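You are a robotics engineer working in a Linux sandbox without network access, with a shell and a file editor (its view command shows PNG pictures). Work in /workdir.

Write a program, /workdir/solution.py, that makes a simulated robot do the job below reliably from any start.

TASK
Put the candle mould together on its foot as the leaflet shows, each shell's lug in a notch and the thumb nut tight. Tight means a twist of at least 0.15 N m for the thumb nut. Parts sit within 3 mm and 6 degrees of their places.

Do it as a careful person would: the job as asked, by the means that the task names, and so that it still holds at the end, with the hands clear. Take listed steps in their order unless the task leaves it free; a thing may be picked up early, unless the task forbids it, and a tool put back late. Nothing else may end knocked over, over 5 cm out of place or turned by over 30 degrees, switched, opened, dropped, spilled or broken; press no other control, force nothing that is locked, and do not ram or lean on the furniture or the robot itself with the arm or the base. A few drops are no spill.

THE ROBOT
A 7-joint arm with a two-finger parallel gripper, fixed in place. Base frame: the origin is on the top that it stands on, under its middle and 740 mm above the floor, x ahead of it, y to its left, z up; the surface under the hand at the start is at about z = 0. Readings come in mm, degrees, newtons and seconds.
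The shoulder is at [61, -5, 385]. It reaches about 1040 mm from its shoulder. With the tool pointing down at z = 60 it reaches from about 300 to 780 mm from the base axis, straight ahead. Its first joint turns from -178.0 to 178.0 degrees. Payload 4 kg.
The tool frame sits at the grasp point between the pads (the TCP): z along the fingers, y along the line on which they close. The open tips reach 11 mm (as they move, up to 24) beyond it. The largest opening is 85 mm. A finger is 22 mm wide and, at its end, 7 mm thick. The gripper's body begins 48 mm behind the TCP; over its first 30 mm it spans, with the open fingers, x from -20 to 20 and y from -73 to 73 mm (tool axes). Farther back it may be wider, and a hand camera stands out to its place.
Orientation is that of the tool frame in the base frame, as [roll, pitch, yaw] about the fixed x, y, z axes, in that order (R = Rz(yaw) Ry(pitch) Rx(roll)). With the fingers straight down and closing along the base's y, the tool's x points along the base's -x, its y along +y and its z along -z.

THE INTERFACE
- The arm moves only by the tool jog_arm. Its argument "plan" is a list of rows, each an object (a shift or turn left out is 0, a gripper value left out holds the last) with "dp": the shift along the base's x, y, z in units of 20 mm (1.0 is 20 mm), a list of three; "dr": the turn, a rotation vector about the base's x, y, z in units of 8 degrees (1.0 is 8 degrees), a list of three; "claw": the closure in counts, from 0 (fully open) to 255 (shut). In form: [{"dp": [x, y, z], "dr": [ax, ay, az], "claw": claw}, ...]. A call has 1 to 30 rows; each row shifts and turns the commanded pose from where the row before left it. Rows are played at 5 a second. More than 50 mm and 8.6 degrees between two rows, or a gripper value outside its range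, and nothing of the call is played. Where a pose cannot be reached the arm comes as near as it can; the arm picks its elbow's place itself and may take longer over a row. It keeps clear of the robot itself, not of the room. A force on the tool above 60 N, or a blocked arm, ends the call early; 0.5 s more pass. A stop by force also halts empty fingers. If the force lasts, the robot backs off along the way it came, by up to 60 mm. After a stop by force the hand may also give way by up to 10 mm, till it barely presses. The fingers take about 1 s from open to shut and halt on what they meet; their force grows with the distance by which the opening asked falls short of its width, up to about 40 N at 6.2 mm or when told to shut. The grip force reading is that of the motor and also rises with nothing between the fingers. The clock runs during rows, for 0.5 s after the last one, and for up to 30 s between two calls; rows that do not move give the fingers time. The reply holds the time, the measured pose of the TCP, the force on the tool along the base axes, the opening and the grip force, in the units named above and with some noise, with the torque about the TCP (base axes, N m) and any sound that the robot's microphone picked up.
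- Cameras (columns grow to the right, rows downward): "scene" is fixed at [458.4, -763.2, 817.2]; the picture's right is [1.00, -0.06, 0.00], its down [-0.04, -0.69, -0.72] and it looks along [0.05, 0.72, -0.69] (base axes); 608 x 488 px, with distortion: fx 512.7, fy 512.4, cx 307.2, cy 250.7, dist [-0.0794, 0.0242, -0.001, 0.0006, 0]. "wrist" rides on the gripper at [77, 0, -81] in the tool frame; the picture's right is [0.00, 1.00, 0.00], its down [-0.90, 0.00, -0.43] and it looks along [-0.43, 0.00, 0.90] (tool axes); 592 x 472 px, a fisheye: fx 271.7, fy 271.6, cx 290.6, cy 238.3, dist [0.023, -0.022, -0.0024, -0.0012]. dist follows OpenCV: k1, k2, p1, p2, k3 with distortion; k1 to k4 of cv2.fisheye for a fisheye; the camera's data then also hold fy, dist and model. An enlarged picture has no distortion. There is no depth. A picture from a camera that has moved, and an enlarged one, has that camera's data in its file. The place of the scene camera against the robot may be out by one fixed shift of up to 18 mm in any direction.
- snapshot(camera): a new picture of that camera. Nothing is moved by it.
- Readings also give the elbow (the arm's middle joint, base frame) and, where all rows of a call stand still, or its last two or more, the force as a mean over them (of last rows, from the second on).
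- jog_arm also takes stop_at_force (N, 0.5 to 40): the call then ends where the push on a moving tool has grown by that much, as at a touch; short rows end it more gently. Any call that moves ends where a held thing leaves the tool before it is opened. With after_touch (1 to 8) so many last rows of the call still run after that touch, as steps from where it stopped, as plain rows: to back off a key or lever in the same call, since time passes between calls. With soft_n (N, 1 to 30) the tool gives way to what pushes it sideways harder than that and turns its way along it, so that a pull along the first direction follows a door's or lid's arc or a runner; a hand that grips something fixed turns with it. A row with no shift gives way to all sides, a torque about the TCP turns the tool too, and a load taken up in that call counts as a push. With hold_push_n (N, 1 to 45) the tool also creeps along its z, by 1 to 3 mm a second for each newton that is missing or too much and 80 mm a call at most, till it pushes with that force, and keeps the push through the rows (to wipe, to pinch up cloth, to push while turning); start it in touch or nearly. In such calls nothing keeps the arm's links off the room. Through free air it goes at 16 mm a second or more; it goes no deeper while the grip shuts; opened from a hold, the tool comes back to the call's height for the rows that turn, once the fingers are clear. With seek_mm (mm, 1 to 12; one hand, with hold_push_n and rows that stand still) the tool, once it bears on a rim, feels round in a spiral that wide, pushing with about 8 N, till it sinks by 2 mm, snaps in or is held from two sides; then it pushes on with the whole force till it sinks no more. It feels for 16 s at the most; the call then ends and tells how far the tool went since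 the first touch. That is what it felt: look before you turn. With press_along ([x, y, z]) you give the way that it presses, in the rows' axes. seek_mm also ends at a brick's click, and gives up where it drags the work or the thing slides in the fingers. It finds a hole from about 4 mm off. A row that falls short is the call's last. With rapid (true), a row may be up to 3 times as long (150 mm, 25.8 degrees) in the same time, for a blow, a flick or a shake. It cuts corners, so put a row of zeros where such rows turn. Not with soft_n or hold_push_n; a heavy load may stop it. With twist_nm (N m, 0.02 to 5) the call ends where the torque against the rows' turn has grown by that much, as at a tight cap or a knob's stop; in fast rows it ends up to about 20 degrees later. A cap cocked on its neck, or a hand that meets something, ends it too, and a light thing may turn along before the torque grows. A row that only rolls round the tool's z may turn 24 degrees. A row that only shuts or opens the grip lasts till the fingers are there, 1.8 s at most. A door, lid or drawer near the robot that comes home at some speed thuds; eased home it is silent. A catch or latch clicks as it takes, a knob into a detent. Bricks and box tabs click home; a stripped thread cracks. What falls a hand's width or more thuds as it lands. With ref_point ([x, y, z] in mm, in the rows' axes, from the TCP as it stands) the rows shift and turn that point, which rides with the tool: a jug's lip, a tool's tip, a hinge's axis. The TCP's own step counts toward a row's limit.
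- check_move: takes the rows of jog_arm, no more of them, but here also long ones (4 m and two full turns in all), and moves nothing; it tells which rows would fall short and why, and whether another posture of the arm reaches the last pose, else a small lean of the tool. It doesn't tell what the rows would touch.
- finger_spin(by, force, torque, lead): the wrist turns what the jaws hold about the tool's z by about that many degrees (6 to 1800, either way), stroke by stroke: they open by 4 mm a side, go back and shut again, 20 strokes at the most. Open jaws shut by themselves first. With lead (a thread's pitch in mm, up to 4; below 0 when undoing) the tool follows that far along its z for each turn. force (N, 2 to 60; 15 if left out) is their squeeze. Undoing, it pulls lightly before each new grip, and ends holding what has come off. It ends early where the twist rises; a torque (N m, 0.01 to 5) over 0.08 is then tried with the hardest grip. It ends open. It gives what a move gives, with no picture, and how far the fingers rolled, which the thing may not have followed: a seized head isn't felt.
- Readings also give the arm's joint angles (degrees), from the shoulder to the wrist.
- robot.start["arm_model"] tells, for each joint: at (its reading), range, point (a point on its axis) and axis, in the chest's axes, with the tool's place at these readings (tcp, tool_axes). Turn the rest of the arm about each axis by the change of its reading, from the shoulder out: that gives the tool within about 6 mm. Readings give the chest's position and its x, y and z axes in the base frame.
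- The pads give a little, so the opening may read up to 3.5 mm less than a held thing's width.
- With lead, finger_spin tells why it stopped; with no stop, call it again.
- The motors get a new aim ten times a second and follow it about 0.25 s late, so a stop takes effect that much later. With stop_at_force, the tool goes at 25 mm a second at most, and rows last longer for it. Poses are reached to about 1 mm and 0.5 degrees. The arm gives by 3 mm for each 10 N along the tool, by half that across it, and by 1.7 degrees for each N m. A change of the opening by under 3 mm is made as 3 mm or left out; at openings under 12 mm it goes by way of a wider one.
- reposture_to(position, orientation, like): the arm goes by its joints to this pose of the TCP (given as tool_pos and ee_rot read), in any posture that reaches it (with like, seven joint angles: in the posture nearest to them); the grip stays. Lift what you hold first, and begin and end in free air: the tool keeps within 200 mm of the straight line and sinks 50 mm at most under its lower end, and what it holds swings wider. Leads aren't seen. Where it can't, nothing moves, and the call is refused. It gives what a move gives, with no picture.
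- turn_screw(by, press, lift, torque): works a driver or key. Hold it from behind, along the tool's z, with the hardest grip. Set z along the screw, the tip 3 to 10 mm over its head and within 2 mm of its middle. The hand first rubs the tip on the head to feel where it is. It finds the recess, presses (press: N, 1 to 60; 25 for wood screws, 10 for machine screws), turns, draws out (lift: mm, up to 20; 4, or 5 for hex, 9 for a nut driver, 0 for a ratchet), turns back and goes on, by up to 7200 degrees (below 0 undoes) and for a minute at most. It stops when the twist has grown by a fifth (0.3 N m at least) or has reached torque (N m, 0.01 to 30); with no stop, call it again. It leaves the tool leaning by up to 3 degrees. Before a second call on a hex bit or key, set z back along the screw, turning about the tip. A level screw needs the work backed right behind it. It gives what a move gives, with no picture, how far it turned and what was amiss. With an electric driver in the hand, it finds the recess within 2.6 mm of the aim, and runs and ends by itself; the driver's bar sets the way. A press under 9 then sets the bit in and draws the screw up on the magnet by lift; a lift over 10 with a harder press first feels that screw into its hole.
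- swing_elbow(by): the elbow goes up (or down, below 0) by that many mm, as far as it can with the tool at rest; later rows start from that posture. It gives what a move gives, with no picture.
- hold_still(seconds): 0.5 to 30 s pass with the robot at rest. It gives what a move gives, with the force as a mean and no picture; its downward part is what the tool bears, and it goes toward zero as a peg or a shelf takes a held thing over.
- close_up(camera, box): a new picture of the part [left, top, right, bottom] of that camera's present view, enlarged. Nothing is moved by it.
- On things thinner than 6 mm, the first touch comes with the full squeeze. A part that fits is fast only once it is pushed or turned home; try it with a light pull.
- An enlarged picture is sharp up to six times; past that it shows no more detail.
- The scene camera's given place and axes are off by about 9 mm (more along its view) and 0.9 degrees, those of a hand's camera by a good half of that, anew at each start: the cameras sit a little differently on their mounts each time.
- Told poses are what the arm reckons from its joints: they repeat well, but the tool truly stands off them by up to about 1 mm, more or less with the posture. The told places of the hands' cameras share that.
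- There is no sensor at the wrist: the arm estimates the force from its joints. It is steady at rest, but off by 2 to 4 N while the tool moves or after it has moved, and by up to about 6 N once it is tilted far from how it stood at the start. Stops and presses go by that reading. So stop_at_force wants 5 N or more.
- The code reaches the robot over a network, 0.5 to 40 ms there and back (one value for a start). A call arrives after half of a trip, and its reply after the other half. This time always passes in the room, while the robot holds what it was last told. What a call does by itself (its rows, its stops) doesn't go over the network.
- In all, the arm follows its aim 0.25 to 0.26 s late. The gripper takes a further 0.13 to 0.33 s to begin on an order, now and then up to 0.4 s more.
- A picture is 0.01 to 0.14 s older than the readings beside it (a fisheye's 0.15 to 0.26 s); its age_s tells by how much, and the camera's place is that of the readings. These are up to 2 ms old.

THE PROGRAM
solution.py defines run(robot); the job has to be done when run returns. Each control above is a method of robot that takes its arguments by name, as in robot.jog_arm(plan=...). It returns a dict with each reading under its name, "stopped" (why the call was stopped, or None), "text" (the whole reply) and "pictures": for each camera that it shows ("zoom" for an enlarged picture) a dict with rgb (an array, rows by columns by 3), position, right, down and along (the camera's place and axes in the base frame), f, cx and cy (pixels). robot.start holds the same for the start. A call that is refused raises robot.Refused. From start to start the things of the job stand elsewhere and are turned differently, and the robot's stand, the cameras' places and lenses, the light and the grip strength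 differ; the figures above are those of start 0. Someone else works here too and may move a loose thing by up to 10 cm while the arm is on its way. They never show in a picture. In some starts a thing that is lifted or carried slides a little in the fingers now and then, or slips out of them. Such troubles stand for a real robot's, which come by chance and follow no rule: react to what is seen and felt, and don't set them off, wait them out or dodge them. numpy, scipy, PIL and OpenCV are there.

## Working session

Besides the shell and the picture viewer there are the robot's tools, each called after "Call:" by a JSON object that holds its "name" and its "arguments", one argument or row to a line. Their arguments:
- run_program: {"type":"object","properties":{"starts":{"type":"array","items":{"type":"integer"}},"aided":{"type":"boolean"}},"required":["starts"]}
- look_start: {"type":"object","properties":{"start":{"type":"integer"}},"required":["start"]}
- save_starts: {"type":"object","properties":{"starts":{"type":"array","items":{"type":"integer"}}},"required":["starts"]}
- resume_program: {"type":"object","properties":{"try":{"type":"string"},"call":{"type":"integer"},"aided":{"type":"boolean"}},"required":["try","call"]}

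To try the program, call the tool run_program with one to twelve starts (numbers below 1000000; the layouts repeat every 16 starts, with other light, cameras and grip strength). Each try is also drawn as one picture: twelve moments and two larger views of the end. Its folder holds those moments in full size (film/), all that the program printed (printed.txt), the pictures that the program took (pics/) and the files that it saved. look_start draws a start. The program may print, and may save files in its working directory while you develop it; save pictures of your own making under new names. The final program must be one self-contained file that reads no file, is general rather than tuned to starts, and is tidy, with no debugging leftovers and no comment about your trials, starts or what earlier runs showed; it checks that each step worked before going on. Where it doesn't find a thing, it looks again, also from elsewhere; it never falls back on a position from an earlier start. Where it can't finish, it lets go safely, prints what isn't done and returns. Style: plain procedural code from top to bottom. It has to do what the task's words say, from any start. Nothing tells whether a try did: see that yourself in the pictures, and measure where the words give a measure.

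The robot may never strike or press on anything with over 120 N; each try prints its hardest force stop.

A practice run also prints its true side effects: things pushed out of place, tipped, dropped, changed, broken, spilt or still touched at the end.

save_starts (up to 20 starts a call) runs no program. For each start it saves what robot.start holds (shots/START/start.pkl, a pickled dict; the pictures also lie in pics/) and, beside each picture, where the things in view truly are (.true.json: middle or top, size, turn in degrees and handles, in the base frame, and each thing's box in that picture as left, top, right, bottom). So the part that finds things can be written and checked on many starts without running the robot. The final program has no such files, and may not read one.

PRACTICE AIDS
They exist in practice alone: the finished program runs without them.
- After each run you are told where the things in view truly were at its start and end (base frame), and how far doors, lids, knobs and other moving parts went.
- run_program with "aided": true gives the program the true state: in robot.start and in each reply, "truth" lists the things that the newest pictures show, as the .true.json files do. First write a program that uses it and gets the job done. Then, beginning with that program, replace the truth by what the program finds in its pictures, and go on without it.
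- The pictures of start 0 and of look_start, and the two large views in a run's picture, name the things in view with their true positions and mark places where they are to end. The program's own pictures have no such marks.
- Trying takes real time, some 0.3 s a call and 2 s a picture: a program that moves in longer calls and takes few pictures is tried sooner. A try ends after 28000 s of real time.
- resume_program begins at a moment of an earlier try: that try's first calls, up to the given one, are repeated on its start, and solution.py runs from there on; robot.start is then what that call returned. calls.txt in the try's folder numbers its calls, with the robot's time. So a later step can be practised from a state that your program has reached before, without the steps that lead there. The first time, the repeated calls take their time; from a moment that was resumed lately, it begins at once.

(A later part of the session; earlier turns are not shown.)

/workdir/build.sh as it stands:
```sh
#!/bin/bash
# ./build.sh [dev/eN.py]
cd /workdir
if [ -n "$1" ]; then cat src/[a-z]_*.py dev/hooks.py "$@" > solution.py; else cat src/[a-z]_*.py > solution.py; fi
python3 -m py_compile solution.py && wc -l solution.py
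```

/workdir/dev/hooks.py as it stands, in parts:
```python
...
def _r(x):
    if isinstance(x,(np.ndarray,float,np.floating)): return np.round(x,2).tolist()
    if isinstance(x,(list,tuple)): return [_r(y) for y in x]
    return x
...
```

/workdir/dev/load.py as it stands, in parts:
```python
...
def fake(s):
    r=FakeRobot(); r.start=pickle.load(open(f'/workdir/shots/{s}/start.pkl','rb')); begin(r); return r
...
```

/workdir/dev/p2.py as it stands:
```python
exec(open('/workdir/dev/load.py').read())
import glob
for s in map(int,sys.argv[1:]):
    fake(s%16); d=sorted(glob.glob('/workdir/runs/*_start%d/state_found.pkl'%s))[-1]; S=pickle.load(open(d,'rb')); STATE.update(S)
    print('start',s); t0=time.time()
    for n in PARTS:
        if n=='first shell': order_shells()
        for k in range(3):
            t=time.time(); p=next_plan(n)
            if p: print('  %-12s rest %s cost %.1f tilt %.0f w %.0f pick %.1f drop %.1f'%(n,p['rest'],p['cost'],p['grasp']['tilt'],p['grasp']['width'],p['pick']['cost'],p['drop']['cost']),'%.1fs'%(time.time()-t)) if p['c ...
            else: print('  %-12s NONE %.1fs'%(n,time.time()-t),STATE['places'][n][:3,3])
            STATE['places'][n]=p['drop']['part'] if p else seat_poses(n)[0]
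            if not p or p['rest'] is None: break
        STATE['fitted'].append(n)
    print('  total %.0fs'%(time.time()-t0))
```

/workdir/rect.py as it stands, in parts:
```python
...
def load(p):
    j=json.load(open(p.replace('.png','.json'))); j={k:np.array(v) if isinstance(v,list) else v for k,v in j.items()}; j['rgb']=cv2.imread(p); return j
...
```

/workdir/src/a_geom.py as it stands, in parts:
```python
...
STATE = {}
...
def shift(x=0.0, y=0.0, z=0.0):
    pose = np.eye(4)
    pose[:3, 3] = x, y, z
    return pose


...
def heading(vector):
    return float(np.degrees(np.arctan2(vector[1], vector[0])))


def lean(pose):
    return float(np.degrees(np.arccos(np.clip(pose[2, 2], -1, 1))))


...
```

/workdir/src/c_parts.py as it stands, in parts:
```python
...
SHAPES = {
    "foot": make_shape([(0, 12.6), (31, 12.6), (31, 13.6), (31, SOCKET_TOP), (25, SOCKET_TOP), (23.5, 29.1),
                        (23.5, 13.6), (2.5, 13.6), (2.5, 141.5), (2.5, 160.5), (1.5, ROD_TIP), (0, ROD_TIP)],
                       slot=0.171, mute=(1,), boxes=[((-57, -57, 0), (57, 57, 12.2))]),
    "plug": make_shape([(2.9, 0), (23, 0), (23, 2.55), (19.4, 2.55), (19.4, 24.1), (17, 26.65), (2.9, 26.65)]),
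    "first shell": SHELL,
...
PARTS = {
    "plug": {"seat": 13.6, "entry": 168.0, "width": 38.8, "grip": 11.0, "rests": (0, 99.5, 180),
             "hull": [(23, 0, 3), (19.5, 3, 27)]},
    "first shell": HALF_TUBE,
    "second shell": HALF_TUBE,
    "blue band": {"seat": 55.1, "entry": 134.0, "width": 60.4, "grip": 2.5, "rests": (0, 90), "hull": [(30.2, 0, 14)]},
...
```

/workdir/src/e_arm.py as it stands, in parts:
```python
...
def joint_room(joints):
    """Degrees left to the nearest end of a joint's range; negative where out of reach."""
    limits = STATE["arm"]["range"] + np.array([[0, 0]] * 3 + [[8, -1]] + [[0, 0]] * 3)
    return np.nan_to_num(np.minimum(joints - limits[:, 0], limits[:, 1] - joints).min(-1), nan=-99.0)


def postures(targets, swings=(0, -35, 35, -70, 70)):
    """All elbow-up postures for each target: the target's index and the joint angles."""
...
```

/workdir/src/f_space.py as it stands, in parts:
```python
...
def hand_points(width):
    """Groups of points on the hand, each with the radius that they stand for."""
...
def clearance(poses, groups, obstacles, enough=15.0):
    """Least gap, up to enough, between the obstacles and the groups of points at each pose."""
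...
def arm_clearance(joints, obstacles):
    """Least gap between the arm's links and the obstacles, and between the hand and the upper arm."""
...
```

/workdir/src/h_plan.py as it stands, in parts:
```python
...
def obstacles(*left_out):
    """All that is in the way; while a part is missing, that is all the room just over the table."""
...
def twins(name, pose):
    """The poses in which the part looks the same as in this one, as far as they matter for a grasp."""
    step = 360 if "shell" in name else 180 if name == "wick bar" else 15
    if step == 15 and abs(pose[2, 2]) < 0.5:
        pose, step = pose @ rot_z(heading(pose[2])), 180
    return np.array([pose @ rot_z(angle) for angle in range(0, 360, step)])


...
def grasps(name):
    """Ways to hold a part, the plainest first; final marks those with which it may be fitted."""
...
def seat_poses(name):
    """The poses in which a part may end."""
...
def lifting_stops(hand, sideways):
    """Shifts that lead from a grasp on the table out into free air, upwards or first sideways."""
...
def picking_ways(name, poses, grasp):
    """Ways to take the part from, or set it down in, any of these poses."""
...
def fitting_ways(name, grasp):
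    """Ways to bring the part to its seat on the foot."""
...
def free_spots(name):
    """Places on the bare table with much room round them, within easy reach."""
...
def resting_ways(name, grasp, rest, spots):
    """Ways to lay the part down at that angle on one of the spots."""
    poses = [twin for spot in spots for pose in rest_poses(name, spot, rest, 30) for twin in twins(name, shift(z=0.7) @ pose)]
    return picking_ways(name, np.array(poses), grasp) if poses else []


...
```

```bash
cd /workdir && git add -A src dev build.sh >/dev/null 2>&1; git commit -qm wip2; cat > dev/p3.py <<'EOF'
exec(open('/workdir/dev/load.py').read())
import glob
s=int(sys.argv[1])
fake(s%16); d=sorted(glob.glob('/workdir/runs/*_start%d/state_found.pkl'%s))[-1]; S=pickle.load(open(d,'rb')); STATE.update(S)
for n,p in STATE['places'].items(): print(n,_r(p[:3,3]),'lean %.0f'%lean(p),'x-head %.0f'%heading(p[:3,0]),'z-head %.0f'%heading(p[:3,2]))
def why(name,grasp,pose=None):
    poses=twins(name,STATE['places'][name] if pose is None else pose)
    hands=poses@grasp['tool']
    groups=hand_points(grasp['open'])+hand_points(grasp['width'])[0:6:5]
    for h in hands:
        if h[2,2]>0.05: continue
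        g={}
        for b in obstacles(name):
            c=clearance(h[None],groups,[b],10.0)[0]
            if c<0: g[b['name']]=round(min(c,g.get(b['name'],0)),1)
        i,j=postures(h[None])
        ac=arm_clearance(j,obstacles(name)) if len(j) else []
        print('   tilt',grasp['tilt'],'w',grasp['width'],'final',grasp['final'],'dir',_r(h[:3,2]),'hits',g,'postures',len(j),'room',_r(joint_room(j).max()) if len(j) else None,'arm',_r(max(ac)) if len(j) else None)
for name in sys.argv[2:]:
    print(name)
    for g in grasps(name):
        if name=='plug' and g['tilt'] not in (30,45,58,64,70): continue
        why(name,g)
        print('      ->',len(picking_ways(name,twins(name,STATE['places'][name]),g)))
EOF
python3 dev/p3.py 8 "first shell" "second shell" 2>&1 | cut -c1-200
```

```text
foot [548.76, 199.4, 0.11] lean 0 x-head 97 z-head -32
leaflet [680.0, -60.0, 0.11] lean 0 x-head -132 z-head 0
tray 0 [329.17, -59.5, 0.07] lean 0 x-head 45 z-head 137
tray 1 [721.11, 333.39, 0.07] lean 0 x-head 45 z-head 116
peg 180 of tray 1 [721.79, 262.75, 5.07] lean 0 x-head -135 z-head 116
plug [684.69, 283.24, 5.13] lean 0 x-head 0 z-head 105
blue band [329.33, -130.51, 4.77] lean 0 x-head 0 z-head -161
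yellow band [400.18, -59.87, 5.09] lean 0 x-head -0 z-head 177
collar [259.48, -200.54, 0.35] lean 0 x-head 0 z-head -118
wick bar [329.17, 10.88, 4.56] lean 0 x-head 45 z-head 174
first shell [612.24, 327.62, 5.12] lean 0 x-head 11 z-head 164
second shell [788.53, 236.42, 0.34] lean 0 x-head -57 z-head 27
thumb nut [737.31, 328.26, 5.14] lean 0 x-head 0 z-head 132
first shell
   tilt 0 w 45.9 final True dir [0.0, -0.0, -1.0] hits {} postures 8 room 37.14 arm 72.81
      -> 8
   tilt 0 w 45.9 final True dir [0.0, -0.0, -1.0] hits {} postures 8 room 49.77 arm 72.82
      -> 8
   tilt 15 w 45.9 final True dir [-0.25, -0.05, -0.97] hits {} postures 8 room 13.7 arm 76.62
      -> 0
   tilt 15 w 45.9 final True dir [0.26, 0.05, -0.97] hits {} postures 10 room 64.18 arm 69.9
      -> 9
   tilt 0 w 45.9 final True dir [0.0, -0.0, -1.0] hits {} postures 8 room 36.02 arm 73.24
      -> 8
   tilt 0 w 45.9 final True dir [0.0, -0.0, -1.0] hits {} postures 8 room 45.62 arm 73.24
      -> 8
   tilt 30 w 45.9 final True dir [-0.49, -0.1, -0.87] hits {} postures 0 room None arm None
      -> 0
   tilt 30 w 45.9 final True dir [0.49, 0.1, -0.86] hits {} postures 10 room 48.25 arm 70.77
      -> 10
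   tilt 45 w 45.9 final True dir [-0.69, -0.14, -0.71] hits {} postures 0 room None arm None
      -> 0
   tilt 45 w 45.9 final True dir [0.7, 0.14, -0.71] hits {} postures 9 room 36.61 arm 75.63
      -> 16
   tilt 58 w 45.9 final True dir [-0.83, -0.17, -0.53] hits {} postures 0 room None arm None
      -> 0
   tilt 58 w 45.9 final True dir [0.83, 0.17, -0.53] hits {} postures 9 room 30.57 arm 77.29
      -> 14
   tilt -15 w 45.9 final True dir [0.26, 0.05, -0.97] hits {} postures 10 room 55.17 arm 69.9
      -> 9
   tilt -15 w 45.9 final True dir [-0.25, -0.05, -0.97] hits {} postures 9 room 13.73 arm 76.62
      -> 0
   tilt 64 w 45.9 final True dir [-0.88, -0.18, -0.44] hits {} postures 0 room None arm None
      -> 0
   tilt 64 w 45.9 final True dir [0.88, 0.18, -0.44] hits {} postures 9 room 29.8 arm 74.83
      -> 12
   tilt 70 w 45.9 final True dir [-0.92, -0.18, -0.34] hits {} postures 0 room None arm None
      -> 0
   tilt 70 w 45.9 final True dir [0.92, 0.18, -0.34] hits {} postures 7 room 29.25 arm 73.4
      -> 10
   tilt -25 w 45.9 final True dir [0.42, 0.08, -0.91] hits {} postures 10 room 52.66 arm 69.93
      -> 10
   tilt -25 w 45.9 final True dir [-0.41, -0.08, -0.91] hits {} postures 0 room None arm None
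      -> 0
   tilt 70 w 45.9 final False dir [-0.92, -0.18, -0.34] hits {} postures 0 room None arm None
      -> 0
   tilt -35 w 45.9 final True dir [0.56, 0.11, -0.82] hits {} postures 10 room 43.79 arm 72.14
      -> 10
   tilt -35 w 45.9 final True dir [-0.56, -0.11, -0.82] hits {} postures 0 room None arm None
      -> 0
   tilt 90 w 45.9 final True dir [0.98, 0.2, 0.0] hits {} postures 7 room 31.12 arm 41.79
      -> 5
   tilt 90 w 45.9 final False dir [-0.98, -0.2, -0.0] hits {} postures 0 room None arm None
      -> 0
second shell
   tilt 0 w 45.9 final False dir [-0.0, -0.0, -1.0] hits {} postures 0 room None arm None
      -> 0
   tilt 0 w 45.9 final False dir [-0.0, -0.0, -1.0] hits {} postures 0 room None arm None
      -> 0
   tilt 15 w 45.9 final False dir [-0.14, 0.22, -0.97] hits {} postures 0 room None arm None
      -> 0
   tilt 15 w 45.9 final False dir [0.14, -0.22, -0.97] hits {} postures 0 room None arm None
      -> 0
   tilt 0 w 45.9 final True dir [-0.0, -0.0, -1.0] hits {} postures 0 room None arm None
      -> 0
   tilt 0 w 45.9 final True dir [-0.0, -0.0, -1.0] hits {} postures 0 room None arm None
      -> 0
   tilt 30 w 45.9 final False dir [-0.27, 0.42, -0.87] hits {} postures 0 room None arm None
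      -> 0
   tilt 30 w 45.9 final False dir [0.27, -0.42, -0.87] hits {} postures 0 room None arm None
      -> 0
   tilt 45 w 45.9 final False dir [-0.39, 0.59, -0.71] hits {'leaflet': np.float64(-14.8)} postures 0 room None arm None
      -> 0
   tilt 45 w 45.9 final False dir [0.38, -0.59, -0.71] hits {} postures 0 room None arm None
      -> 0
   tilt 58 w 45.9 final False dir [-0.46, 0.71, -0.53] hits {'leaflet': np.float64(-1.1)} postures 0 room None arm None
      -> 0
   tilt 58 w 45.9 final False dir [0.46, -0.71, -0.53] hits {} postures 0 room None arm None
      -> 0
   tilt -15 w 45.9 final False dir [0.14, -0.22, -0.97] hits {} postures 0 room None arm None
      -> 0
   tilt -15 w 45.9 final False dir [-0.14, 0.22, -0.97] hits {} postures 0 room None arm None
      -> 0
   tilt 64 w 45.9 final False dir [-0.49, 0.75, -0.44] hits {'leaflet': np.float64(-1.6)} postures 0 room None arm None
      -> 0
   tilt 64 w 45.9 final False dir [0.49, -0.75, -0.44] hits {} postures 0 room None arm None
      -> 0
   tilt 70 w 45.9 final False dir [-0.51, 0.79, -0.34] hits {'leaflet': np.float64(-8.2)} postures 0 room None arm None
      -> 0
   tilt 70 w 45.9 final False dir [0.51, -0.79, -0.34] hits {} postures 0 room None arm None
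      -> 0
   tilt -25 w 45.9 final False dir [0.23, -0.36, -0.91] hits {} postures 0 room None arm None
      -> 0
   tilt -25 w 45.9 final False dir [-0.23, 0.35, -0.91] hits {'leaflet': np.float64(-16.1)} postures 0 room None arm None
      -> 0
   tilt 70 w 45.9 final False dir [-0.51, 0.79, -0.34] hits {'leaflet': np.float64(-14.8)} postures 0 room None arm None
      -> 0
   tilt -35 w 45.9 final False dir [0.31, -0.48, -0.82] hits {} postures 0 room None arm None
      -> 0
   tilt -35 w 45.9 final False dir [-0.31, 0.48, -0.82] hits {'leaflet': np.float64(-19.2)} postures 0 room None arm None
      -> 0
   tilt 90 w 45.9 final False dir [0.55, -0.84, -0.0] hits {} postures 0 room None arm None
      -> 0
   tilt 90 w 45.9 final False dir [-0.55, 0.84, 0.0] hits {'leaflet': np.float64(-13.8)} postures 0 room None arm None
      -> 0bash: git: command not found
```

```bash
cd /workdir && python3 dev/p3.py 11 "second shell" "wick bar" 2>&1 | cut -c1-220 | sed 's/np.float64//g' | grep -v -- '-> 0'
```

```text
foot [313.47, -43.85, -0.03] lean 0 x-head 149 z-head -87
leaflet [500.0, -212.0, -0.03] lean 0 x-head -132 z-head 0
tray 0 [539.38, 227.01, -0.05] lean 0 x-head 47 z-head 161
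peg 180 of tray 0 [541.89, 156.48, 4.94] lean 0 x-head -133 z-head 151
peg 270 of tray 0 [609.96, 229.72, 4.95] lean 0 x-head -43 z-head 151
tray 1 [117.59, -202.11, -0.13] lean 0 x-head 45 z-head 125
plug [386.3, 133.31, 0.51] lean 0 x-head 0 z-head -154
blue band [117.34, -272.9, 4.97] lean 0 x-head -0 z-head 139
yellow band [188.54, -202.16, 5.28] lean 0 x-head -0 z-head 141
collar [11.23, -308.24, -0.19] lean 0 x-head 0 z-head 131
wick bar [117.31, -131.51, 5.22] lean 0 x-head 45 z-head 101
first shell [662.35, 79.93, 34.13] lean 96 x-head -173 z-head 3
second shell [520.38, 316.97, 5.92] lean 0 x-head 8 z-head -96
thumb nut [495.03, 184.18, 4.47] lean 0 x-head 0 z-head -180
second shell
   tilt 0 w 45.9 final False dir [0.0, 0.0, -1.0] hits {} postures 8 room 47.9 arm 68.6
      -> 8
   tilt 0 w 45.9 final False dir [0.0, 0.0, -1.0] hits {} postures 8 room 63.11 arm 68.6
      -> 8
   tilt 15 w 45.9 final False dir [-0.26, -0.03, -0.97] hits {} postures 9 room 33.83 arm 73.01
      -> 7
   tilt 15 w 45.9 final False dir [0.26, 0.04, -0.97] hits {} postures 10 room 46.91 arm 66.31
      -> 9
   tilt 0 w 45.9 final True dir [0.0, 0.0, -1.0] hits {} postures 8 room 46.16 arm 68.96
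      -> 8
   tilt 0 w 45.9 final True dir [0.0, 0.0, -1.0] hits {} postures 8 room 65.1 arm 68.96
      -> 8
   tilt 30 w 45.9 final False dir [-0.49, -0.07, -0.87] hits {} postures 9 room 16.35 arm 76.88
   tilt 30 w 45.9 final False dir [0.5, 0.07, -0.87] hits {} postures 10 room 33.44 arm 68.43
      -> 7
   tilt 45 w 45.9 final False dir [-0.7, -0.1, -0.71] hits {} postures 0 room None arm None
   tilt 45 w 45.9 final False dir [0.7, 0.1, -0.71] hits {} postures 10 room 23.54 arm 75.64
      -> 13
   tilt 58 w 45.9 final False dir [-0.84, -0.12, -0.53] hits {'cloth': (-11.0)} postures 0 room None arm None
   tilt 58 w 45.9 final False dir [0.84, 0.12, -0.53] hits {} postures 9 room 19.86 arm 76.45
      -> 5
   tilt -15 w 45.9 final False dir [0.26, 0.04, -0.97] hits {} postures 10 room 46.93 arm 66.31
      -> 9
   tilt -15 w 45.9 final False dir [-0.26, -0.03, -0.97] hits {} postures 9 room 45.66 arm 73.01
      -> 7
   tilt 64 w 45.9 final False dir [-0.89, -0.13, -0.44] hits {'cloth': (-11.0)} postures 0 room None arm None
   tilt 64 w 45.9 final False dir [0.89, 0.13, -0.44] hits {} postures 8 room 19.89 arm 69.89
      -> 6
   tilt 70 w 45.9 final False dir [-0.93, -0.13, -0.34] hits {'cloth': (-4.0)} postures 0 room None arm None
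   tilt 70 w 45.9 final False dir [0.93, 0.13, -0.34] hits {} postures 8 room 20.08 arm 74.64
      -> 5
   tilt -25 w 45.9 final False dir [0.42, 0.06, -0.91] hits {} postures 10 room 37.55 arm 67.08
      -> 9
   tilt -25 w 45.9 final False dir [-0.42, -0.06, -0.91] hits {} postures 9 room 27.51 arm 75.82
      -> 8
   tilt 70 w 45.9 final False dir [-0.93, -0.13, -0.34] hits {'cloth': (-4.0)} postures 0 room None arm None
   tilt -35 w 45.9 final False dir [0.57, 0.08, -0.82] hits {} postures 10 room 29.81 arm 70.58
      -> 7
   tilt -35 w 45.9 final False dir [-0.57, -0.08, -0.82] hits {'cloth': (-0.5)} postures 8 room 3.65 arm 77.51
   tilt 90 w 45.9 final False dir [0.99, 0.14, 0.0] hits {} postures 4 room 28.14 arm 27.45
      -> 2
   tilt 90 w 45.9 final False dir [-0.99, -0.14, -0.0] hits {'cloth': (-4.0)} postures 0 room None arm None
wick bar
   tilt 0 w 18.0 final True dir [0.0, -0.01, -1.0] hits {'stand': (-4.5)} postures 0 room None arm None
   tilt 0 w 18.0 final True dir [0.0, -0.01, -1.0] hits {'stand': (-2.6)} postures 0 room None arm None
   tilt 15 w 18.0 final True dir [-0.18, -0.19, -0.97] hits {'stand': (-4.7)} postures 0 room None arm None
   tilt 15 w 18.0 final True dir [0.18, 0.18, -0.97] hits {'stand': (-2.4)} postures 0 room None arm None
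   tilt 30 w 18.0 final True dir [-0.35, -0.36, -0.86] hits {'stand': (-6.2)} postures 0 room None arm None
   tilt 30 w 18.0 final True dir [0.35, 0.35, -0.87] hits {'stand': (-3.8)} postures 10 room 4.43 arm 75.94
   tilt 45 w 18.0 final True dir [-0.5, -0.5, -0.7] hits {'stand': (-5.5)} postures 8 room 2.89 arm 55.47
   tilt 45 w 18.0 final True dir [0.5, 0.5, -0.71] hits {'stand': (-2.3)} postures 10 room 17.32 arm 71.3
   tilt 58 w 18.0 final True dir [-0.6, -0.6, -0.53] hits {'stand': (-13.3)} postures 8 room 14.57 arm 45.73
   tilt 58 w 18.0 final True dir [0.6, 0.6, -0.53] hits {'stand': (-13.5)} postures 7 room 29.21 arm 75.75
   tilt 0 w 72 final True dir [0.0, -0.01, -1.0] hits {'stand': (-11.0)} postures 0 room None arm None
   tilt 0 w 72 final True dir [0.0, -0.01, -1.0] hits {'stand': (-14.9)} postures 0 room None arm None
   tilt -15 w 18.0 final True dir [0.18, 0.18, -0.97] hits {'stand': (-2.4)} postures 0 room None arm None
   tilt -15 w 18.0 final True dir [-0.18, -0.19, -0.97] hits {'stand': (-4.7)} postures 0 room None arm None
   tilt 64 w 18.0 final True dir [-0.63, -0.64, -0.44] hits {'stand': (-8.8)} postures 6 room 20.07 arm 53.24
   tilt 64 w 18.0 final True dir [0.64, 0.63, -0.44] hits {'stand': (-9.1)} postures 7 room 33.86 arm 77.14
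   tilt 70 w 18.0 final True dir [-0.66, -0.67, -0.34] hits {'stand': (-3.8), 'table': (-4.0)} postures 6 room 25.61 arm 51.03
   tilt 70 w 18.0 final True dir [0.66, 0.66, -0.35] hits {'stand': (-4.1), 'table': (-8.2)} postures 7 room 33.29 arm 71.61
   tilt -25 w 18.0 final True dir [0.3, 0.29, -0.91] hits {'stand': (-3.7)} postures 1 room 0.04 arm 76.52
   tilt -25 w 18.0 final True dir [-0.3, -0.3, -0.9] hits {'stand': (-6.2)} postures 0 room None arm None
   tilt 15 w 72 final True dir [0.18, -0.19, -0.96] hits {'stand': (-21.4)} postures 0 room None arm None
   tilt 15 w 72 final True dir [-0.18, 0.18, -0.97] hits {'stand': (-11.0)} postures 0 room None arm None
   tilt -35 w 18.0 final True dir [0.41, 0.4, -0.82] hits {'stand': (-3.7)} postures 10 room 8.87 arm 74.93
   tilt -35 w 18.0 final True dir [-0.4, -0.41, -0.82] hits {'stand': (-6.3)} postures 0 room None arm None
   tilt 30 w 72 final True dir [0.36, -0.36, -0.86] hits {'stand': (-3.8)} postures 0 room None arm None
   tilt 30 w 72 final True dir [-0.35, 0.35, -0.87] hits {'stand': (-1.8)} postures 10 room 12.36 arm 77.51
   tilt 45 w 72 final True dir [0.5, -0.5, -0.7] hits {'stand': (-7.1)} postures 0 room None arm None
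   tilt 45 w 72 final True dir [-0.5, 0.5, -0.71] hits {} postures 9 room 26.21 arm 57.3
   tilt 58 w 72 final True dir [0.6, -0.6, -0.53] hits {'stand': (-16.9)} postures 2 room 0.27 arm -95.16
   tilt 58 w 72 final True dir [-0.6, 0.6, -0.53] hits {'yellow band': (-6.2)} postures 9 room 35.79 arm -8.58
   tilt -15 w 72 final True dir [-0.18, 0.18, -0.97] hits {'stand': (-2.3)} postures 0 room None arm None
   tilt -15 w 72 final True dir [0.18, -0.19, -0.96] hits {'stand': (-27.5)} postures 0 room None arm None
   tilt 64 w 72 final True dir [0.64, -0.64, -0.43] hits {'stand': (-24.1)} postures 6 room 6.22 arm -22.24
   tilt 64 w 72 final True dir [-0.64, 0.63, -0.44] hits {'leaflet': (-19.0), 'yellow band': (-16.7)} postures 9 room 33.75 arm -36.59
   tilt 70 w 72 final True dir [0.67, -0.67, -0.34] hits {'stand': (-32.5), 'table': (-7.0)} postures 6 room 11.83 arm -41.43
   tilt 70 w 72 final True dir [-0.67, 0.66, -0.35] hits {'table': (-7.9), 'leaflet': (-50.2), 'tray 1': (-2.4), 'yellow band': (-15.0)} postures 9 room 30.28 arm -67.79
   tilt -25 w 72 final True dir [-0.3, 0.29, -0.91] hits {'stand': (-6.8)} postures 10 room 7.49 arm 77.52
   tilt -25 w 72 final True dir [0.3, -0.3, -0.9] hits {'stand': (-15.1)} postures 0 room None arm None
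   tilt -35 w 72 final True dir [-0.41, 0.4, -0.82] hits {} postures 9 room 17.18 arm 77.22
   tilt -35 w 72 final True dir [0.41, -0.41, -0.82] hits {'stand': (-6.9)} postures 0 room None arm None
```

```bash
cd /workdir && python3 dev/p3.py 15 plug 2>&1 | sed 's/np.float64//g' | cut -c1-200 | grep -v 'postures 0' | awk '!/tilt/ || /hits \{\}/ || /tilt 64/' | head -70
```

```text
foot [440.2, -113.68, 0.2] lean 0 x-head 34 z-head 17
leaflet [560.0, 184.0, 0.2] lean 0 x-head -39 z-head 0
tray 0 [624.56, -237.74, 0.11] lean 0 x-head 135 z-head 127
tray 1 [229.01, 159.05, 0.17] lean 0 x-head 135 z-head 118
peg 180 of tray 1 [299.72, 158.82, 5.16] lean 0 x-head -45 z-head 118
plug [147.82, 174.46, 5.3] lean 0 x-head -0 z-head 94
blue band [695.86, -236.52, 5.43] lean 0 x-head -0 z-head -126
yellow band [738.71, -163.66, 0.55] lean 0 x-head 0 z-head 14
collar [734.22, -339.44, -0.1] lean 0 x-head -0 z-head 91
wick bar [554.32, -237.11, 5.12] lean 0 x-head 135 z-head -30
first shell [254.68, 180.6, 5.46] lean 0 x-head -88 z-head 131
second shell [354.44, 98.2, -0.08] lean 0 x-head 57 z-head -78
thumb nut [258.89, 310.55, -0.46] lean 0 x-head 0 z-head -7
plug
      -> 0
      -> 0
      -> 0
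   tilt 64 w 38.8 final True dir [-0.9, -0.0, -0.44] hits {'first shell': (-3.0)} postures 7 room 34.76 arm -6.07
   tilt 64 w 38.8 final True dir [-0.87, -0.23, -0.44] hits {'leaflet': (-34.7), 'first shell': (-8.3)} postures 7 room 32.65 arm -52.32
   tilt 64 w 38.8 final True dir [-0.78, -0.45, -0.44] hits {'leaflet': (-51.2), 'first shell': (-14.3)} postures 7 room 30.27 arm -69.35
   tilt 64 w 38.8 final True dir [-0.64, -0.64, -0.44] hits {'first shell': (-9.6)} postures 9 room 29.01 arm 2.97
   tilt 64 w 38.8 final True dir [-0.45, -0.78, -0.44] hits {'stand': (-1.0)} postures 8 room 25.23 arm 23.71
   tilt 64 w 38.8 final True dir [-0.23, -0.87, -0.44] hits {'stand': (-5.8)} postures 8 room 27.6 arm 17.75
   tilt 64 w 38.8 final True dir [-0.0, -0.9, -0.44] hits {'stand': (-5.8), 'cloth': (-9.2)} postures 9 room 29.02 arm -5.74
   tilt 64 w 38.8 final True dir [0.23, -0.87, -0.44] hits {'stand': (-5.8), 'cloth': (-4.7)} postures 7 room 31.43 arm -23.06
   tilt 64 w 38.8 final True dir [0.45, -0.78, -0.44] hits {'stand': (-5.8), 'cloth': (-3.0)} postures 7 room 33.56 arm -17.85
   tilt 64 w 38.8 final True dir [0.64, -0.64, -0.44] hits {'stand': (-5.8), 'cloth': (-5.0)} postures 7 room 35.39 arm 12.67
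   tilt 64 w 38.8 final True dir [0.78, -0.45, -0.44] hits {'stand': (-6.6), 'cloth': (-0.5)} postures 8 room 30.92 arm 16.44
   tilt 64 w 38.8 final True dir [0.87, -0.23, -0.44] hits {'stand': (-31.9)} postures 6 room 25.37 arm -9.33
   tilt 64 w 38.8 final True dir [0.9, -0.0, -0.44] hits {'stand': (-25.3)} postures 6 room 18.08 arm -29.41
   tilt 64 w 38.8 final True dir [0.87, 0.23, -0.44] hits {'stand': (-29.3)} postures 6 room 11.07 arm -17.1
   tilt 64 w 38.8 final True dir [0.78, 0.45, -0.44] hits {'stand': (-19.7)} postures 6 room 4.89 arm 3.23
   tilt 64 w 38.8 final True dir [0.64, 0.63, -0.44] hits {'stand': (-44.2)} postures 2 room 0.27 arm -85.99
   tilt 64 w 38.8 final True dir [0.0, 0.9, -0.44] hits {'stand': (-32.7)} postures 6 room 2.55 arm 6.2
   tilt 64 w 38.8 final True dir [-0.23, 0.87, -0.44] hits {'stand': (-5.9)} postures 6 room 8.13 arm 53.86
   tilt 64 w 38.8 final True dir [-0.45, 0.78, -0.44] hits {'stand': (-1.1)} postures 6 room 14.82 arm 76.72
   tilt 64 w 38.8 final True dir [-0.64, 0.63, -0.44] hits {'stand': (-2.0), 'first shell': (-15.2)} postures 8 room 22.03 arm 52.97
   tilt 64 w 38.8 final True dir [-0.78, 0.45, -0.44] hits {'first shell': (-9.4), 'second shell': (-7.0)} postures 8 room 29.28 arm 21.2
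   tilt 64 w 38.8 final True dir [-0.87, 0.23, -0.44] hits {'first shell': (-12.9), 'second shell': (-27.3)} postures 7 room 36.22 arm 15.76
      -> 0
      -> 0
```

```bash
cd /workdir && mkdir -p bak && cp -r src bak/src_$(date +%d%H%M) && cat dev/vis.py dev/lv.py; ls runs | tail -30; ls shots/15/pics shots/11/pics
```

```text
import pickle,sys,os
sys.path.insert(0,'/workdir/dev')
from lv import sheet,load_log
NOM=np.eye(4); NOM[:3,3]=[77,0,-82]; NOM[:3,:3]=np.array([[0,1,0],[-0.9026,0,-0.4305],[-0.4305,0,0.9026]]).T
def toview(e,src='cam'):
    v=dict(e['pic']); C=np.eye(4); u,_,w=np.linalg.svd(np.array([v['right'],v['down'],v['along']]).T); C[:3,:3]=u@w; C[:3,3]=v['position']
    H=np.eye(4); H[:3,:3]=Rotation.from_euler('xyz',e['rot'],degrees=True).as_matrix(); H[:3,3]=e['pos']
    v['hand']=C@inverse(NOM) if src=='cam' else H; v['tag']=e['tag']; return v
def overlay(view,items,blockers=(),rad=1):
    im=view['rgb'].copy(); cam=camera_of(view)
    for shape,pose in items:
        P,_=seen_edges(shape,pose,cam[:3,3],list(blockers)+view.get('blockers',[]))
        for u in to_pixels(view,carry(inverse(cam),P)):
            if abs(u).max()<5000: cv2.circle(im,(int(u[0]*16),int(u[1]*16)),int(rad*16),(0,255,0) if im[...,1].mean()<2*im[...,0].mean() else (255,0,255),-1,cv2.LINE_AA,4)
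    return im
np.set_printoptions(suppress=True,precision=2,linewidth=170)
def geofit(build,par,free,poses,groups,mount_free=True,slack=(5,5,5,.01,.01,3),widths=(4,3,2,1.5,1,.7,.5,.3,.2,.15,.12),geo_from=3,verbose=True):
    "build(par)->shape ; groups: list of view lists, one pose each"
    par=dict(par); poses=list(poses)
    for it,w in enumerate(widths):
        sh=build(par); n=len(poses); rows=[]; ms=[]
        pert=[]
        for k in free:
            p2=dict(par); p2[k]+=1e-4; pert.append(build(p2))
        for gi,(pose,views) in enumerate(zip(poses,groups)):
            pivot=carry(pose,sh['middle'])
            for v in views:
                eye=camera_of(v)[:3,3]; loc=carry(inverse(pose),eye)
                E=np.vstack([sh['edges']]+limbs(sh,loc)); D=[]
                for s2 in pert:
                    E2=np.vstack([s2['edges']]+limbs(s2,loc))
                    D.append((E2[:,:3]-E[:,:3])/1e-4 if len(E2)==len(E) else np.zeros((len(E),3)))
                D=np.array(D).reshape(len(pert),len(E),3); D[np.abs(D).max(2)>20]=0
                ok=~hidden(sh,E[:,:3]+.2*E[:,6:9],loc)
                for o,pl in v.get('blockers',[]): ok&=~hidden(o,carry(inverse(pl)@pose,E[:,:3]),carry(inverse(pl),eye),1.0)
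                E=E[ok]; D=D[:,ok]
                m=edge_matches(v,carry(pose,E[:,:3]),E[:,3:6]@pose[:3,:3].T,max(2.5*w,.8),pivot)
                if m is None: continue
                kp=m.pop('keep'); J=np.zeros((kp.sum(),6*n+6+len(free))); J[:,6*gi:6*gi+6]=m['by_pose']; J[:,6*n:6*n+6]=m['by_mount']
                J[:,6*n+6:]=np.einsum('knj,nj->nk',D[:,kp]@pose[:3,:3].T,m['by_pose'][:,:3])
                rows.append(J); ms.append(m)
        M={k:np.concatenate([m[k] for m in ms]) for k in ms[0]}; J=np.vstack(rows)
        sl=list(slack)*n+([5]*3+[.6]*3 if mount_free else [1e-4]*6)+[1 if it>=geo_from else 1e-4]*len(free)
        st=solve_step(M,J,sl,[w]*6)
        for gi in range(n): poses[gi]=nudged(poses[gi],st[6*gi:6*gi+6],carry(poses[gi],sh['middle']))
        STATE['mount']=STATE['mount']@shift(*st[6*n:6*n+3])@spin(st[6*n+3:6*n+6])
        for k,d in zip(free,st[6*n+6:]): par[k]+=d
        sc=agreement(M,J@st,.2)[0].mean()
    if verbose:
        D=inverse(NOM)@STATE['mount']
        print('score %.3f'%sc,'mount',STATE['mount'][:3,3],turn_between(np.eye(4),D),{k:round(float(par[k]),2) for k in free})
        for p in poses: print('  pose',p[:3,3],'yaw %.2f lean %.2f'%(heading(p[:3,0]),lean(p)))
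    return par,poses
def ortho(v,z,rng,s,grid=50):
    X,Y=np.meshgrid(np.arange(rng[0],rng[1],1/s),np.arange(rng[3],rng[2],-1/s)); P=np.stack([X,Y,0*X+z],-1)
    u=to_pixels(v,carry(inverse(camera_of(v)),P)).astype('f4'); im=cv2.remap(v['rgb'],u[...,0],u[...,1],cv2.INTER_CUBIC)
    if grid:
        for a in range(int(np.ceil(rng[0]/grid))*grid,int(rng[1]),grid): x=int((a-rng[0])*s); im[::4,x]=(255,0,0); cv2.putText(im,str(a),(x-8,10),0,.33,(255,255,0))
        for a in range(int(np.floor(rng[2]/grid)+1)*grid,int(rng[3]),grid): x=int((rng[3]-a)*s); im[x,::4]=(255,0,0); cv2.putText(im,str(a),(0,x),0,.35,(255,255,0))
    return im
import pickle,sys,cv2,numpy as np
def sheet(ims,out,cols,scale=1):
    ims=[cv2.resize(i,None,fx=scale,fy=scale,interpolation=cv2.INTER_AREA if scale<1 else cv2.INTER_CUBIC) if scale!=1 else i for i in ims]
    w=max(i.shape[1] for i in ims);h=max(i.shape[0] for i in ims);rows=(len(ims)+cols-1)//cols
    M=np.zeros((h*rows,w*cols,3),np.uint8)
    for k,i in enumerate(ims): M[(k//cols)*h:(k//cols)*h+i.shape[0],(k%cols)*w:(k%cols)*w+i.shape[1]]=i
    cv2.imwrite(out,M[...,::-1])
def load_log(path):
    import os,glob
    if os.path.isdir(path): path=(glob.glob(path+'/views.pkl')+glob.glob(path+'/log.pkl'))[0]
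    out=[]
    with open(path,'rb') as f:
        while True:
            try: e=pickle.load(f)
            except EOFError: break
            out+=e if isinstance(e,list) else [e]
    return out
if __name__=='__main__':
    L=load_log(sys.argv[1]); tags=sys.argv[2].split(','); ims=[]
    for i,e in enumerate(L):
        if e['tag'] in tags or tags==['all'] or str(i) in tags:
            im=e['pic']['rgb'].copy(); cv2.putText(im,f"{i} {e['tag']}",(5,22),0,0.8,(255,0,255),2); ims.append(im)
    sheet(ims,'/workdir/pics/v.png',int(sys.argv[3]),float(sys.argv[4]) if len(sys.argv)>4 else 1)
005_start9
007_start9
008_start9
009_start3
010_start1
010_start13
011_start0
011_start1
011_start10
011_start11
011_start2
011_start3
011_start4
011_start5
011_start6
011_start7
011_start8
011_start9
012_start10
012_start11
012_start12
012_start13
012_start14
012_start15
012_start16
012_start17
012_start19
012_start20
012_start8
012_start9
shots/11/pics:
000_scene.json
000_scene.png
000_scene.true.json
000_wrist.json
000_wrist.png
000_wrist.true.json

shots/15/pics:
000_scene.json
000_scene.png
000_scene.true.json
000_wrist.json
000_wrist.png
000_wrist.true.json
```

View /workdir/shots/15/pics/000_scene.png

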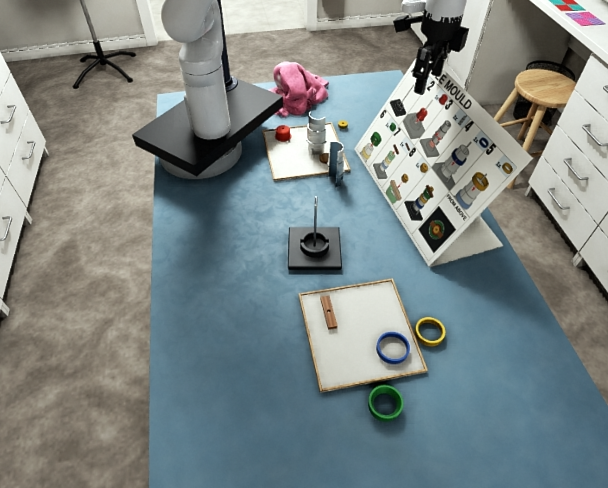

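```bash
cd /workdir && sed -i "s/if name=='plug' and g\['tilt'\] not in (30,45,58,64,70)/if name=='plug' and g['tilt'] not in (15,30,45,-15,-25,-35)/" dev/p3.py && python3 dev/p3.py 15 plug 2>&1 | sed 's/np.float64//g' | cut -c1-200 | grep -v 'postures 0' | grep tilt | cut -c1-160 | sed 's/w 38.8 final True//' | awk '!/\(-[1-9][0-9]\./'; python3 - <<'EOF'
import pickle
s=pickle.load(open('/workdir/shots/15/start.pkl','rb'))
print(s['arm_model']['range'])
EOF
```

```text
   tilt 15  dir [-0.26, -0.0, -0.97] hits {'first shell': (-6.1)} postures 5 room 1.58 arm 77.07
   tilt 15  dir [-0.25, -0.07, -0.97] hits {'stand': (-0.0), 'first shell': (-8.5)} postures 10 room 4.12 arm 76.79
   tilt 15  dir [-0.22, -0.13, -0.97] hits {'stand': (-2.8)} postures 10 room 6.02 arm 76.57
   tilt 15  dir [-0.18, -0.18, -0.97] hits {'stand': (-8.3)} postures 10 room 7.26 arm 76.43
   tilt 30  dir [-0.43, -0.25, -0.87] hits {'first shell': (-4.3)} postures 9 room 20.24 arm 77.48
   tilt 30  dir [-0.35, -0.36, -0.87] hits {'stand': (-4.8), 'first shell': (-7.4)} postures 9 room 22.13 arm 77.44
   tilt 30  dir [-0.25, -0.43, -0.87] hits {'stand': (-9.0), 'first shell': (-1.5)} postures 8 room 22.94 arm 77.42
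   tilt 30  dir [-0.43, 0.25, -0.87] hits {'stand': (-4.3), 'first shell': (-4.6)} postures 10 room 3.15 arm 76.6
   tilt 45  dir [-0.71, -0.0, -0.71] hits {'first shell': (-2.1)} postures 9 room 26.26 arm 69.25
   tilt 45  dir [-0.68, -0.18, -0.71] hits {'first shell': (-4.1)} postures 9 room 30.38 arm 32.9
   tilt 45  dir [-0.61, -0.35, -0.71] hits {'first shell': (-9.8)} postures 9 room 33.98 arm 10.77
   tilt 45  dir [-0.35, -0.61, -0.71] hits {'stand': (-7.0)} postures 8 room 30.98 arm 67.13
   tilt 45  dir [0.71, -0.0, -0.71] hits {'stand': (-5.3)} postures 6 room 2.57 arm -90.31
   tilt 45  dir [-0.61, 0.35, -0.71] hits {'first shell': (-6.7)} postures 10 room 14.17 arm 69.68
   tilt 45  dir [-0.68, 0.18, -0.71] hits {'first shell': (-2.4)} postures 10 room 20.6 arm 72.93
   tilt -15  dir [-0.26, -0.0, -0.97] hits {'first shell': (-2.9)} postures 6 room 1.6 arm 77.07
   tilt -15  dir [-0.25, -0.07, -0.97] hits {'stand': (-0.0), 'first shell': (-8.0)} postures 10 room 4.14 arm 76.79
   tilt -15  dir [-0.22, -0.13, -0.97] hits {'stand': (-2.8)} postures 10 room 6.05 arm 76.57
   tilt -15  dir [-0.18, -0.18, -0.97] hits {'stand': (-8.3)} postures 10 room 7.28 arm 76.43
   tilt -25  dir [-0.41, -0.11, -0.91] hits {'first shell': (-5.4)} postures 10 room 12.86 arm 77.33
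   tilt -25  dir [-0.37, -0.21, -0.91] hits {'stand': (-1.6)} postures 9 room 15.5 arm 77.2
   tilt -25  dir [-0.3, -0.3, -0.91] hits {'stand': (-6.4), 'first shell': (-0.3)} postures 9 room 17.21 arm 77.12
   tilt -25  dir [0.3, -0.3, -0.91] hits {'stand': (-5.8), 'cloth': (-9.1)} postures 10 room 7.07 arm 24.13
   tilt -35  dir [-0.41, 0.4, -0.82] hits {'stand': (-3.2), 'first shell': (-8.9)} postures 1 room 0.04 arm 72.16
   tilt -35  dir [-0.5, 0.29, -0.82] hits {'stand': (-1.0), 'first shell': (-8.9)} postures 10 room 6.64 arm 77.08
   tilt -35  dir [-0.57, -0.0, -0.82] hits {'first shell': (-6.8)} postures 10 room 17.65 arm 77.26
   tilt -35  dir [-0.55, -0.15, -0.82] hits {'first shell': (-5.3)} postures 9 room 21.85 arm 77.45
   tilt -35  dir [-0.5, -0.29, -0.82] hits {'first shell': (-6.6)} postures 9 room 25.03 arm 65.29
   tilt -35  dir [-0.29, -0.5, -0.82] hits {'stand': (-7.9), 'first shell': (-1.6)} postures 9 room 27.97 arm 75.9
   tilt -35  dir [0.55, -0.15, -0.82] hits {'stand': (-5.3)} postures 9 room 3.11 arm -61.98
[[-175.0, 175.0], [-126.0, 126.0], [-175.0, 175.0], [2.0, 145.0], [-175.0, 175.0], [-117.0, 117.0], [-175.0, 175.0]]
```

```bash
cd /workdir && python3 dev/p3.py 11 "first shell" 2>&1 | cut -c1-220 | sed 's/np.float64//g' | grep -A1 tilt | grep -v '^--'; python3 dev/p2.py 11
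```

```text
   tilt 15 w 45.9 final True dir [-0.99, -0.05, -0.16] hits {'table': (-36.9)} postures 0 room None arm None
      -> 0
   tilt 30 w 45.9 final True dir [-0.91, -0.05, -0.41] hits {'table': (-2.1)} postures 0 room None arm None
      -> 0
   tilt 45 w 45.9 final True dir [-0.77, -0.04, -0.64] hits {'table': (-1.5)} postures 0 room None arm None
      -> 0
   tilt 58 w 45.9 final True dir [-0.61, -0.04, -0.79] hits {} postures 0 room None arm None
      -> 0
   tilt -15 w 45.9 final True dir [-0.99, -0.05, -0.16] hits {'table': (-20.6)} postures 0 room None arm None
      -> 0
   tilt 64 w 45.9 final True dir [-0.52, -0.03, -0.85] hits {} postures 0 room None arm None
      -> 0
   tilt 70 w 45.9 final True dir [-0.43, -0.03, -0.9] hits {} postures 0 room None arm None
      -> 0
   tilt -25 w 45.9 final True dir [-0.94, -0.05, -0.33] hits {'table': (-2.1)} postures 0 room None arm None
      -> 0
   tilt -35 w 45.9 final True dir [-0.87, -0.05, -0.49] hits {} postures 0 room None arm None
      -> 0
   tilt 90 w 45.9 final True dir [-0.1, -0.01, -1.0] hits {} postures 0 room None arm None
      -> 0
start 11
  plug         rest None cost 7.3 tilt 45 w 39 pick 0.0 drop 2.4 2.1s
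  second shell NONE 1.0s [662.35  79.93  34.13]
  blue band    rest None cost 7.3 tilt 45 w 60 pick 1.3 drop 3.1 1.6s
  collar       rest None cost 6.5 tilt -25 w 59 pick 0.0 drop 0.9 2.4s
  wick bar     NONE 1.5s [ 117.31 -131.51    5.22]
  thumb nut    rest None cost 8.0 tilt 0 w 27 pick 0.3 drop 6.0 0.3s
  total 16s
```

```bash
cd /workdir && cat > dev/p4.py <<'EOF'
exec(open('/workdir/dev/load.py').read())
import glob
s=int(sys.argv[1]); name=sys.argv[2]
fake(s%16); d=sorted(glob.glob('/workdir/runs/*_start%d/state_found.pkl'%s))[-1]; S=pickle.load(open(d,'rb')); STATE.update(S)
for n in PARTS:
    if n==name: break
    STATE['places'][n]=seat_poses(n)[0]; STATE['fitted'].append(n)
for grasp in grasps(name):
    poses=twins(name,STATE['places'][name]); hands=poses@grasp['tool']
    groups=hand_points(grasp['open'])+hand_points(grasp['width'])[0:6:5]
    for h,p in zip(hands,poses):
        if h[2,2]>0.05 or not len(postures(h[None])[0]): continue
        for side in (False,True):
            st=lifting_stops(h,side); out=[]
            for leg in range(3):
                H=np.array([shift(*(st[leg]+a*(st[leg+1]-st[leg])))@h for a in np.linspace(0,1,8)])
                P=np.array([shift(*(st[leg]+a*(st[leg+1]-st[leg])))@p for a in np.linspace(0,1,8)])
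                g={}
                for b in obstacles(name):
                    for k,gr in enumerate(groups):
                        c=clearance(H,[gr],[b],10.0).min()
                        if c<0 and c<g.get(b['name'],(0,0))[0]: g[b['name']]=(round(float(c),1),k)
                    if leg>1:
                        c=clearance(P,[(SHAPES[name]["edges"][::8, :3], 0.0)],[b]).min()+2
                        if c<0: g['part-'+b['name']]=round(float(c),1)
                i,j=postures(H[-1:]); out.append((g,int(joint_room(j).max()) if len(j) else None))
            if all((v[0] if isinstance(v,tuple) else v)>-9 for g,_ in out for v in g.values()): print(grasp['tilt'],grasp['width'],_r(h[:3,2]),side,out)
EOF
python3 dev/p4.py 11 "wick bar"
```

```text
30 72 [-0.35, 0.35, -0.87] False [({'stand': (-1.8, 10)}, 11), ({'stand': (-1.8, 10)}, 11), ({'stand': (-0.2, 10), 'part-stand': -6.4}, 15)]
30 72 [-0.35, 0.35, -0.87] True [({'stand': (-1.8, 10)}, 11), ({'stand': (-1.8, 10)}, 27), ({}, 30)]
45 72 [-0.5, 0.5, -0.71] False [({}, 25), ({}, 24), ({'part-stand': -3.9}, 27)]
45 72 [-0.5, 0.5, -0.71] True [({}, 25), ({}, 31), ({}, 27)]
58 72 [-0.6, 0.6, -0.53] False [({}, 34), ({}, 32), ({'part-stand': -3.8}, 25)]
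-25 72 [-0.3, 0.29, -0.91] False [({'stand': (-6.8, 10)}, 7), ({'stand': (-6.8, 10)}, 6), ({'stand': (-3.2, 10), 'part-stand': -8.4}, 10)]
-25 72 [-0.3, 0.29, -0.91] True [({'stand': (-6.8, 10)}, 7), ({'stand': (-6.8, 10)}, 22), ({}, 25)]
-35 72 [-0.41, 0.4, -0.82] False [({}, 16), ({}, 15), ({'part-stand': -6.6}, 20)]
-35 72 [-0.41, 0.4, -0.82] True [({}, 16), ({}, 31), ({}, 34)]
```

View /workdir/shots/11/pics/000_scene.png

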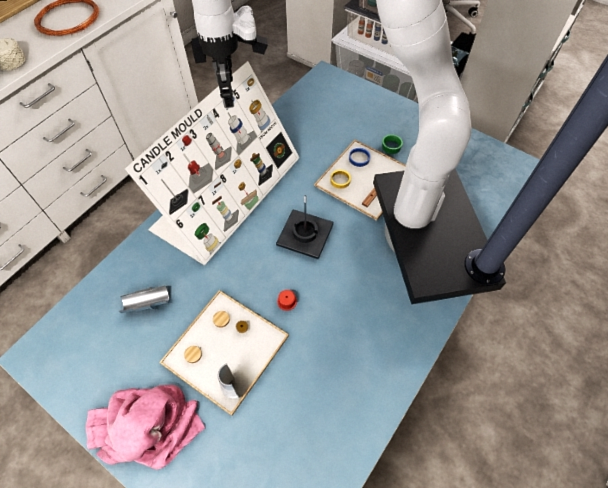

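```bash
cd /workdir && cat > dev/p5.py <<'EOF'
exec(open('/workdir/dev/load.py').read())
import glob
s=int(sys.argv[1]); name=sys.argv[2]
fake(s%16); d=sorted(glob.glob('/workdir/runs/*_start%d/state_found.pkl'%s))[-1]; S=pickle.load(open(d,'rb')); STATE.update(S)
for n in PARTS:
    if n==name: break
    STATE['places'][n]=seat_poses(n)[0]; STATE['fitted'].append(n)
sp=free_spots(name); print(sp)
for g in grasps(name):
    P=picking_ways(name,twins(name,STATE['places'][name]),g); F=fitting_ways(name,g)
    print(g['tilt'],g['width'],g['final'],'picks',len(P),_r(min([w['cost'] for w in P],default=0)),'fits',len(F),_r(min([w['cost'] for w in F],default=0)), 'rest',len(resting_ways(name,g,0,sp)) if P else None)
EOF
python3 dev/p5.py 11 "wick bar"
```

```text
[array([-320., -200.,    0.]), array([ 140., -560.,    0.]), array([260., 320.,   0.]), array([360., 420.,   0.])]
0 18.0 True picks 0 0 fits 10 7.41 rest None
15 18.0 True picks 0 0 fits 7 3.67 rest None
30 18.0 True picks 0 0 fits 7 3.2 rest None
45 18.0 True picks 0 0 fits 6 3.21 rest None
58 18.0 True picks 0 0 fits 0 0 rest None
0 72 True picks 0 0 fits 7 6.3 rest None
-15 18.0 True picks 0 0 fits 7 2.04 rest None
64 18.0 True picks 0 0 fits 0 0 rest None
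70 18.0 True picks 0 0 fits 0 0 rest None
-25 18.0 True picks 0 0 fits 7 2.04 rest None
15 72 True picks 0 0 fits 7 3.11 rest None
-35 18.0 True picks 0 0 fits 7 2.04 rest None
30 72 True picks 0 0 fits 9 1.9 rest None
45 72 True picks 0 0 fits 16 1.99 rest None
58 72 True picks 0 0 fits 12 2.0 rest None
-15 72 True picks 0 0 fits 7 3.11 rest None
64 72 True picks 0 0 fits 13 1.99 rest None
70 72 True picks 0 0 fits 12 1.64 rest None
-25 72 True picks 0 0 fits 6 1.46 rest None
-35 72 True picks 0 0 fits 9 0.77 rest None
```

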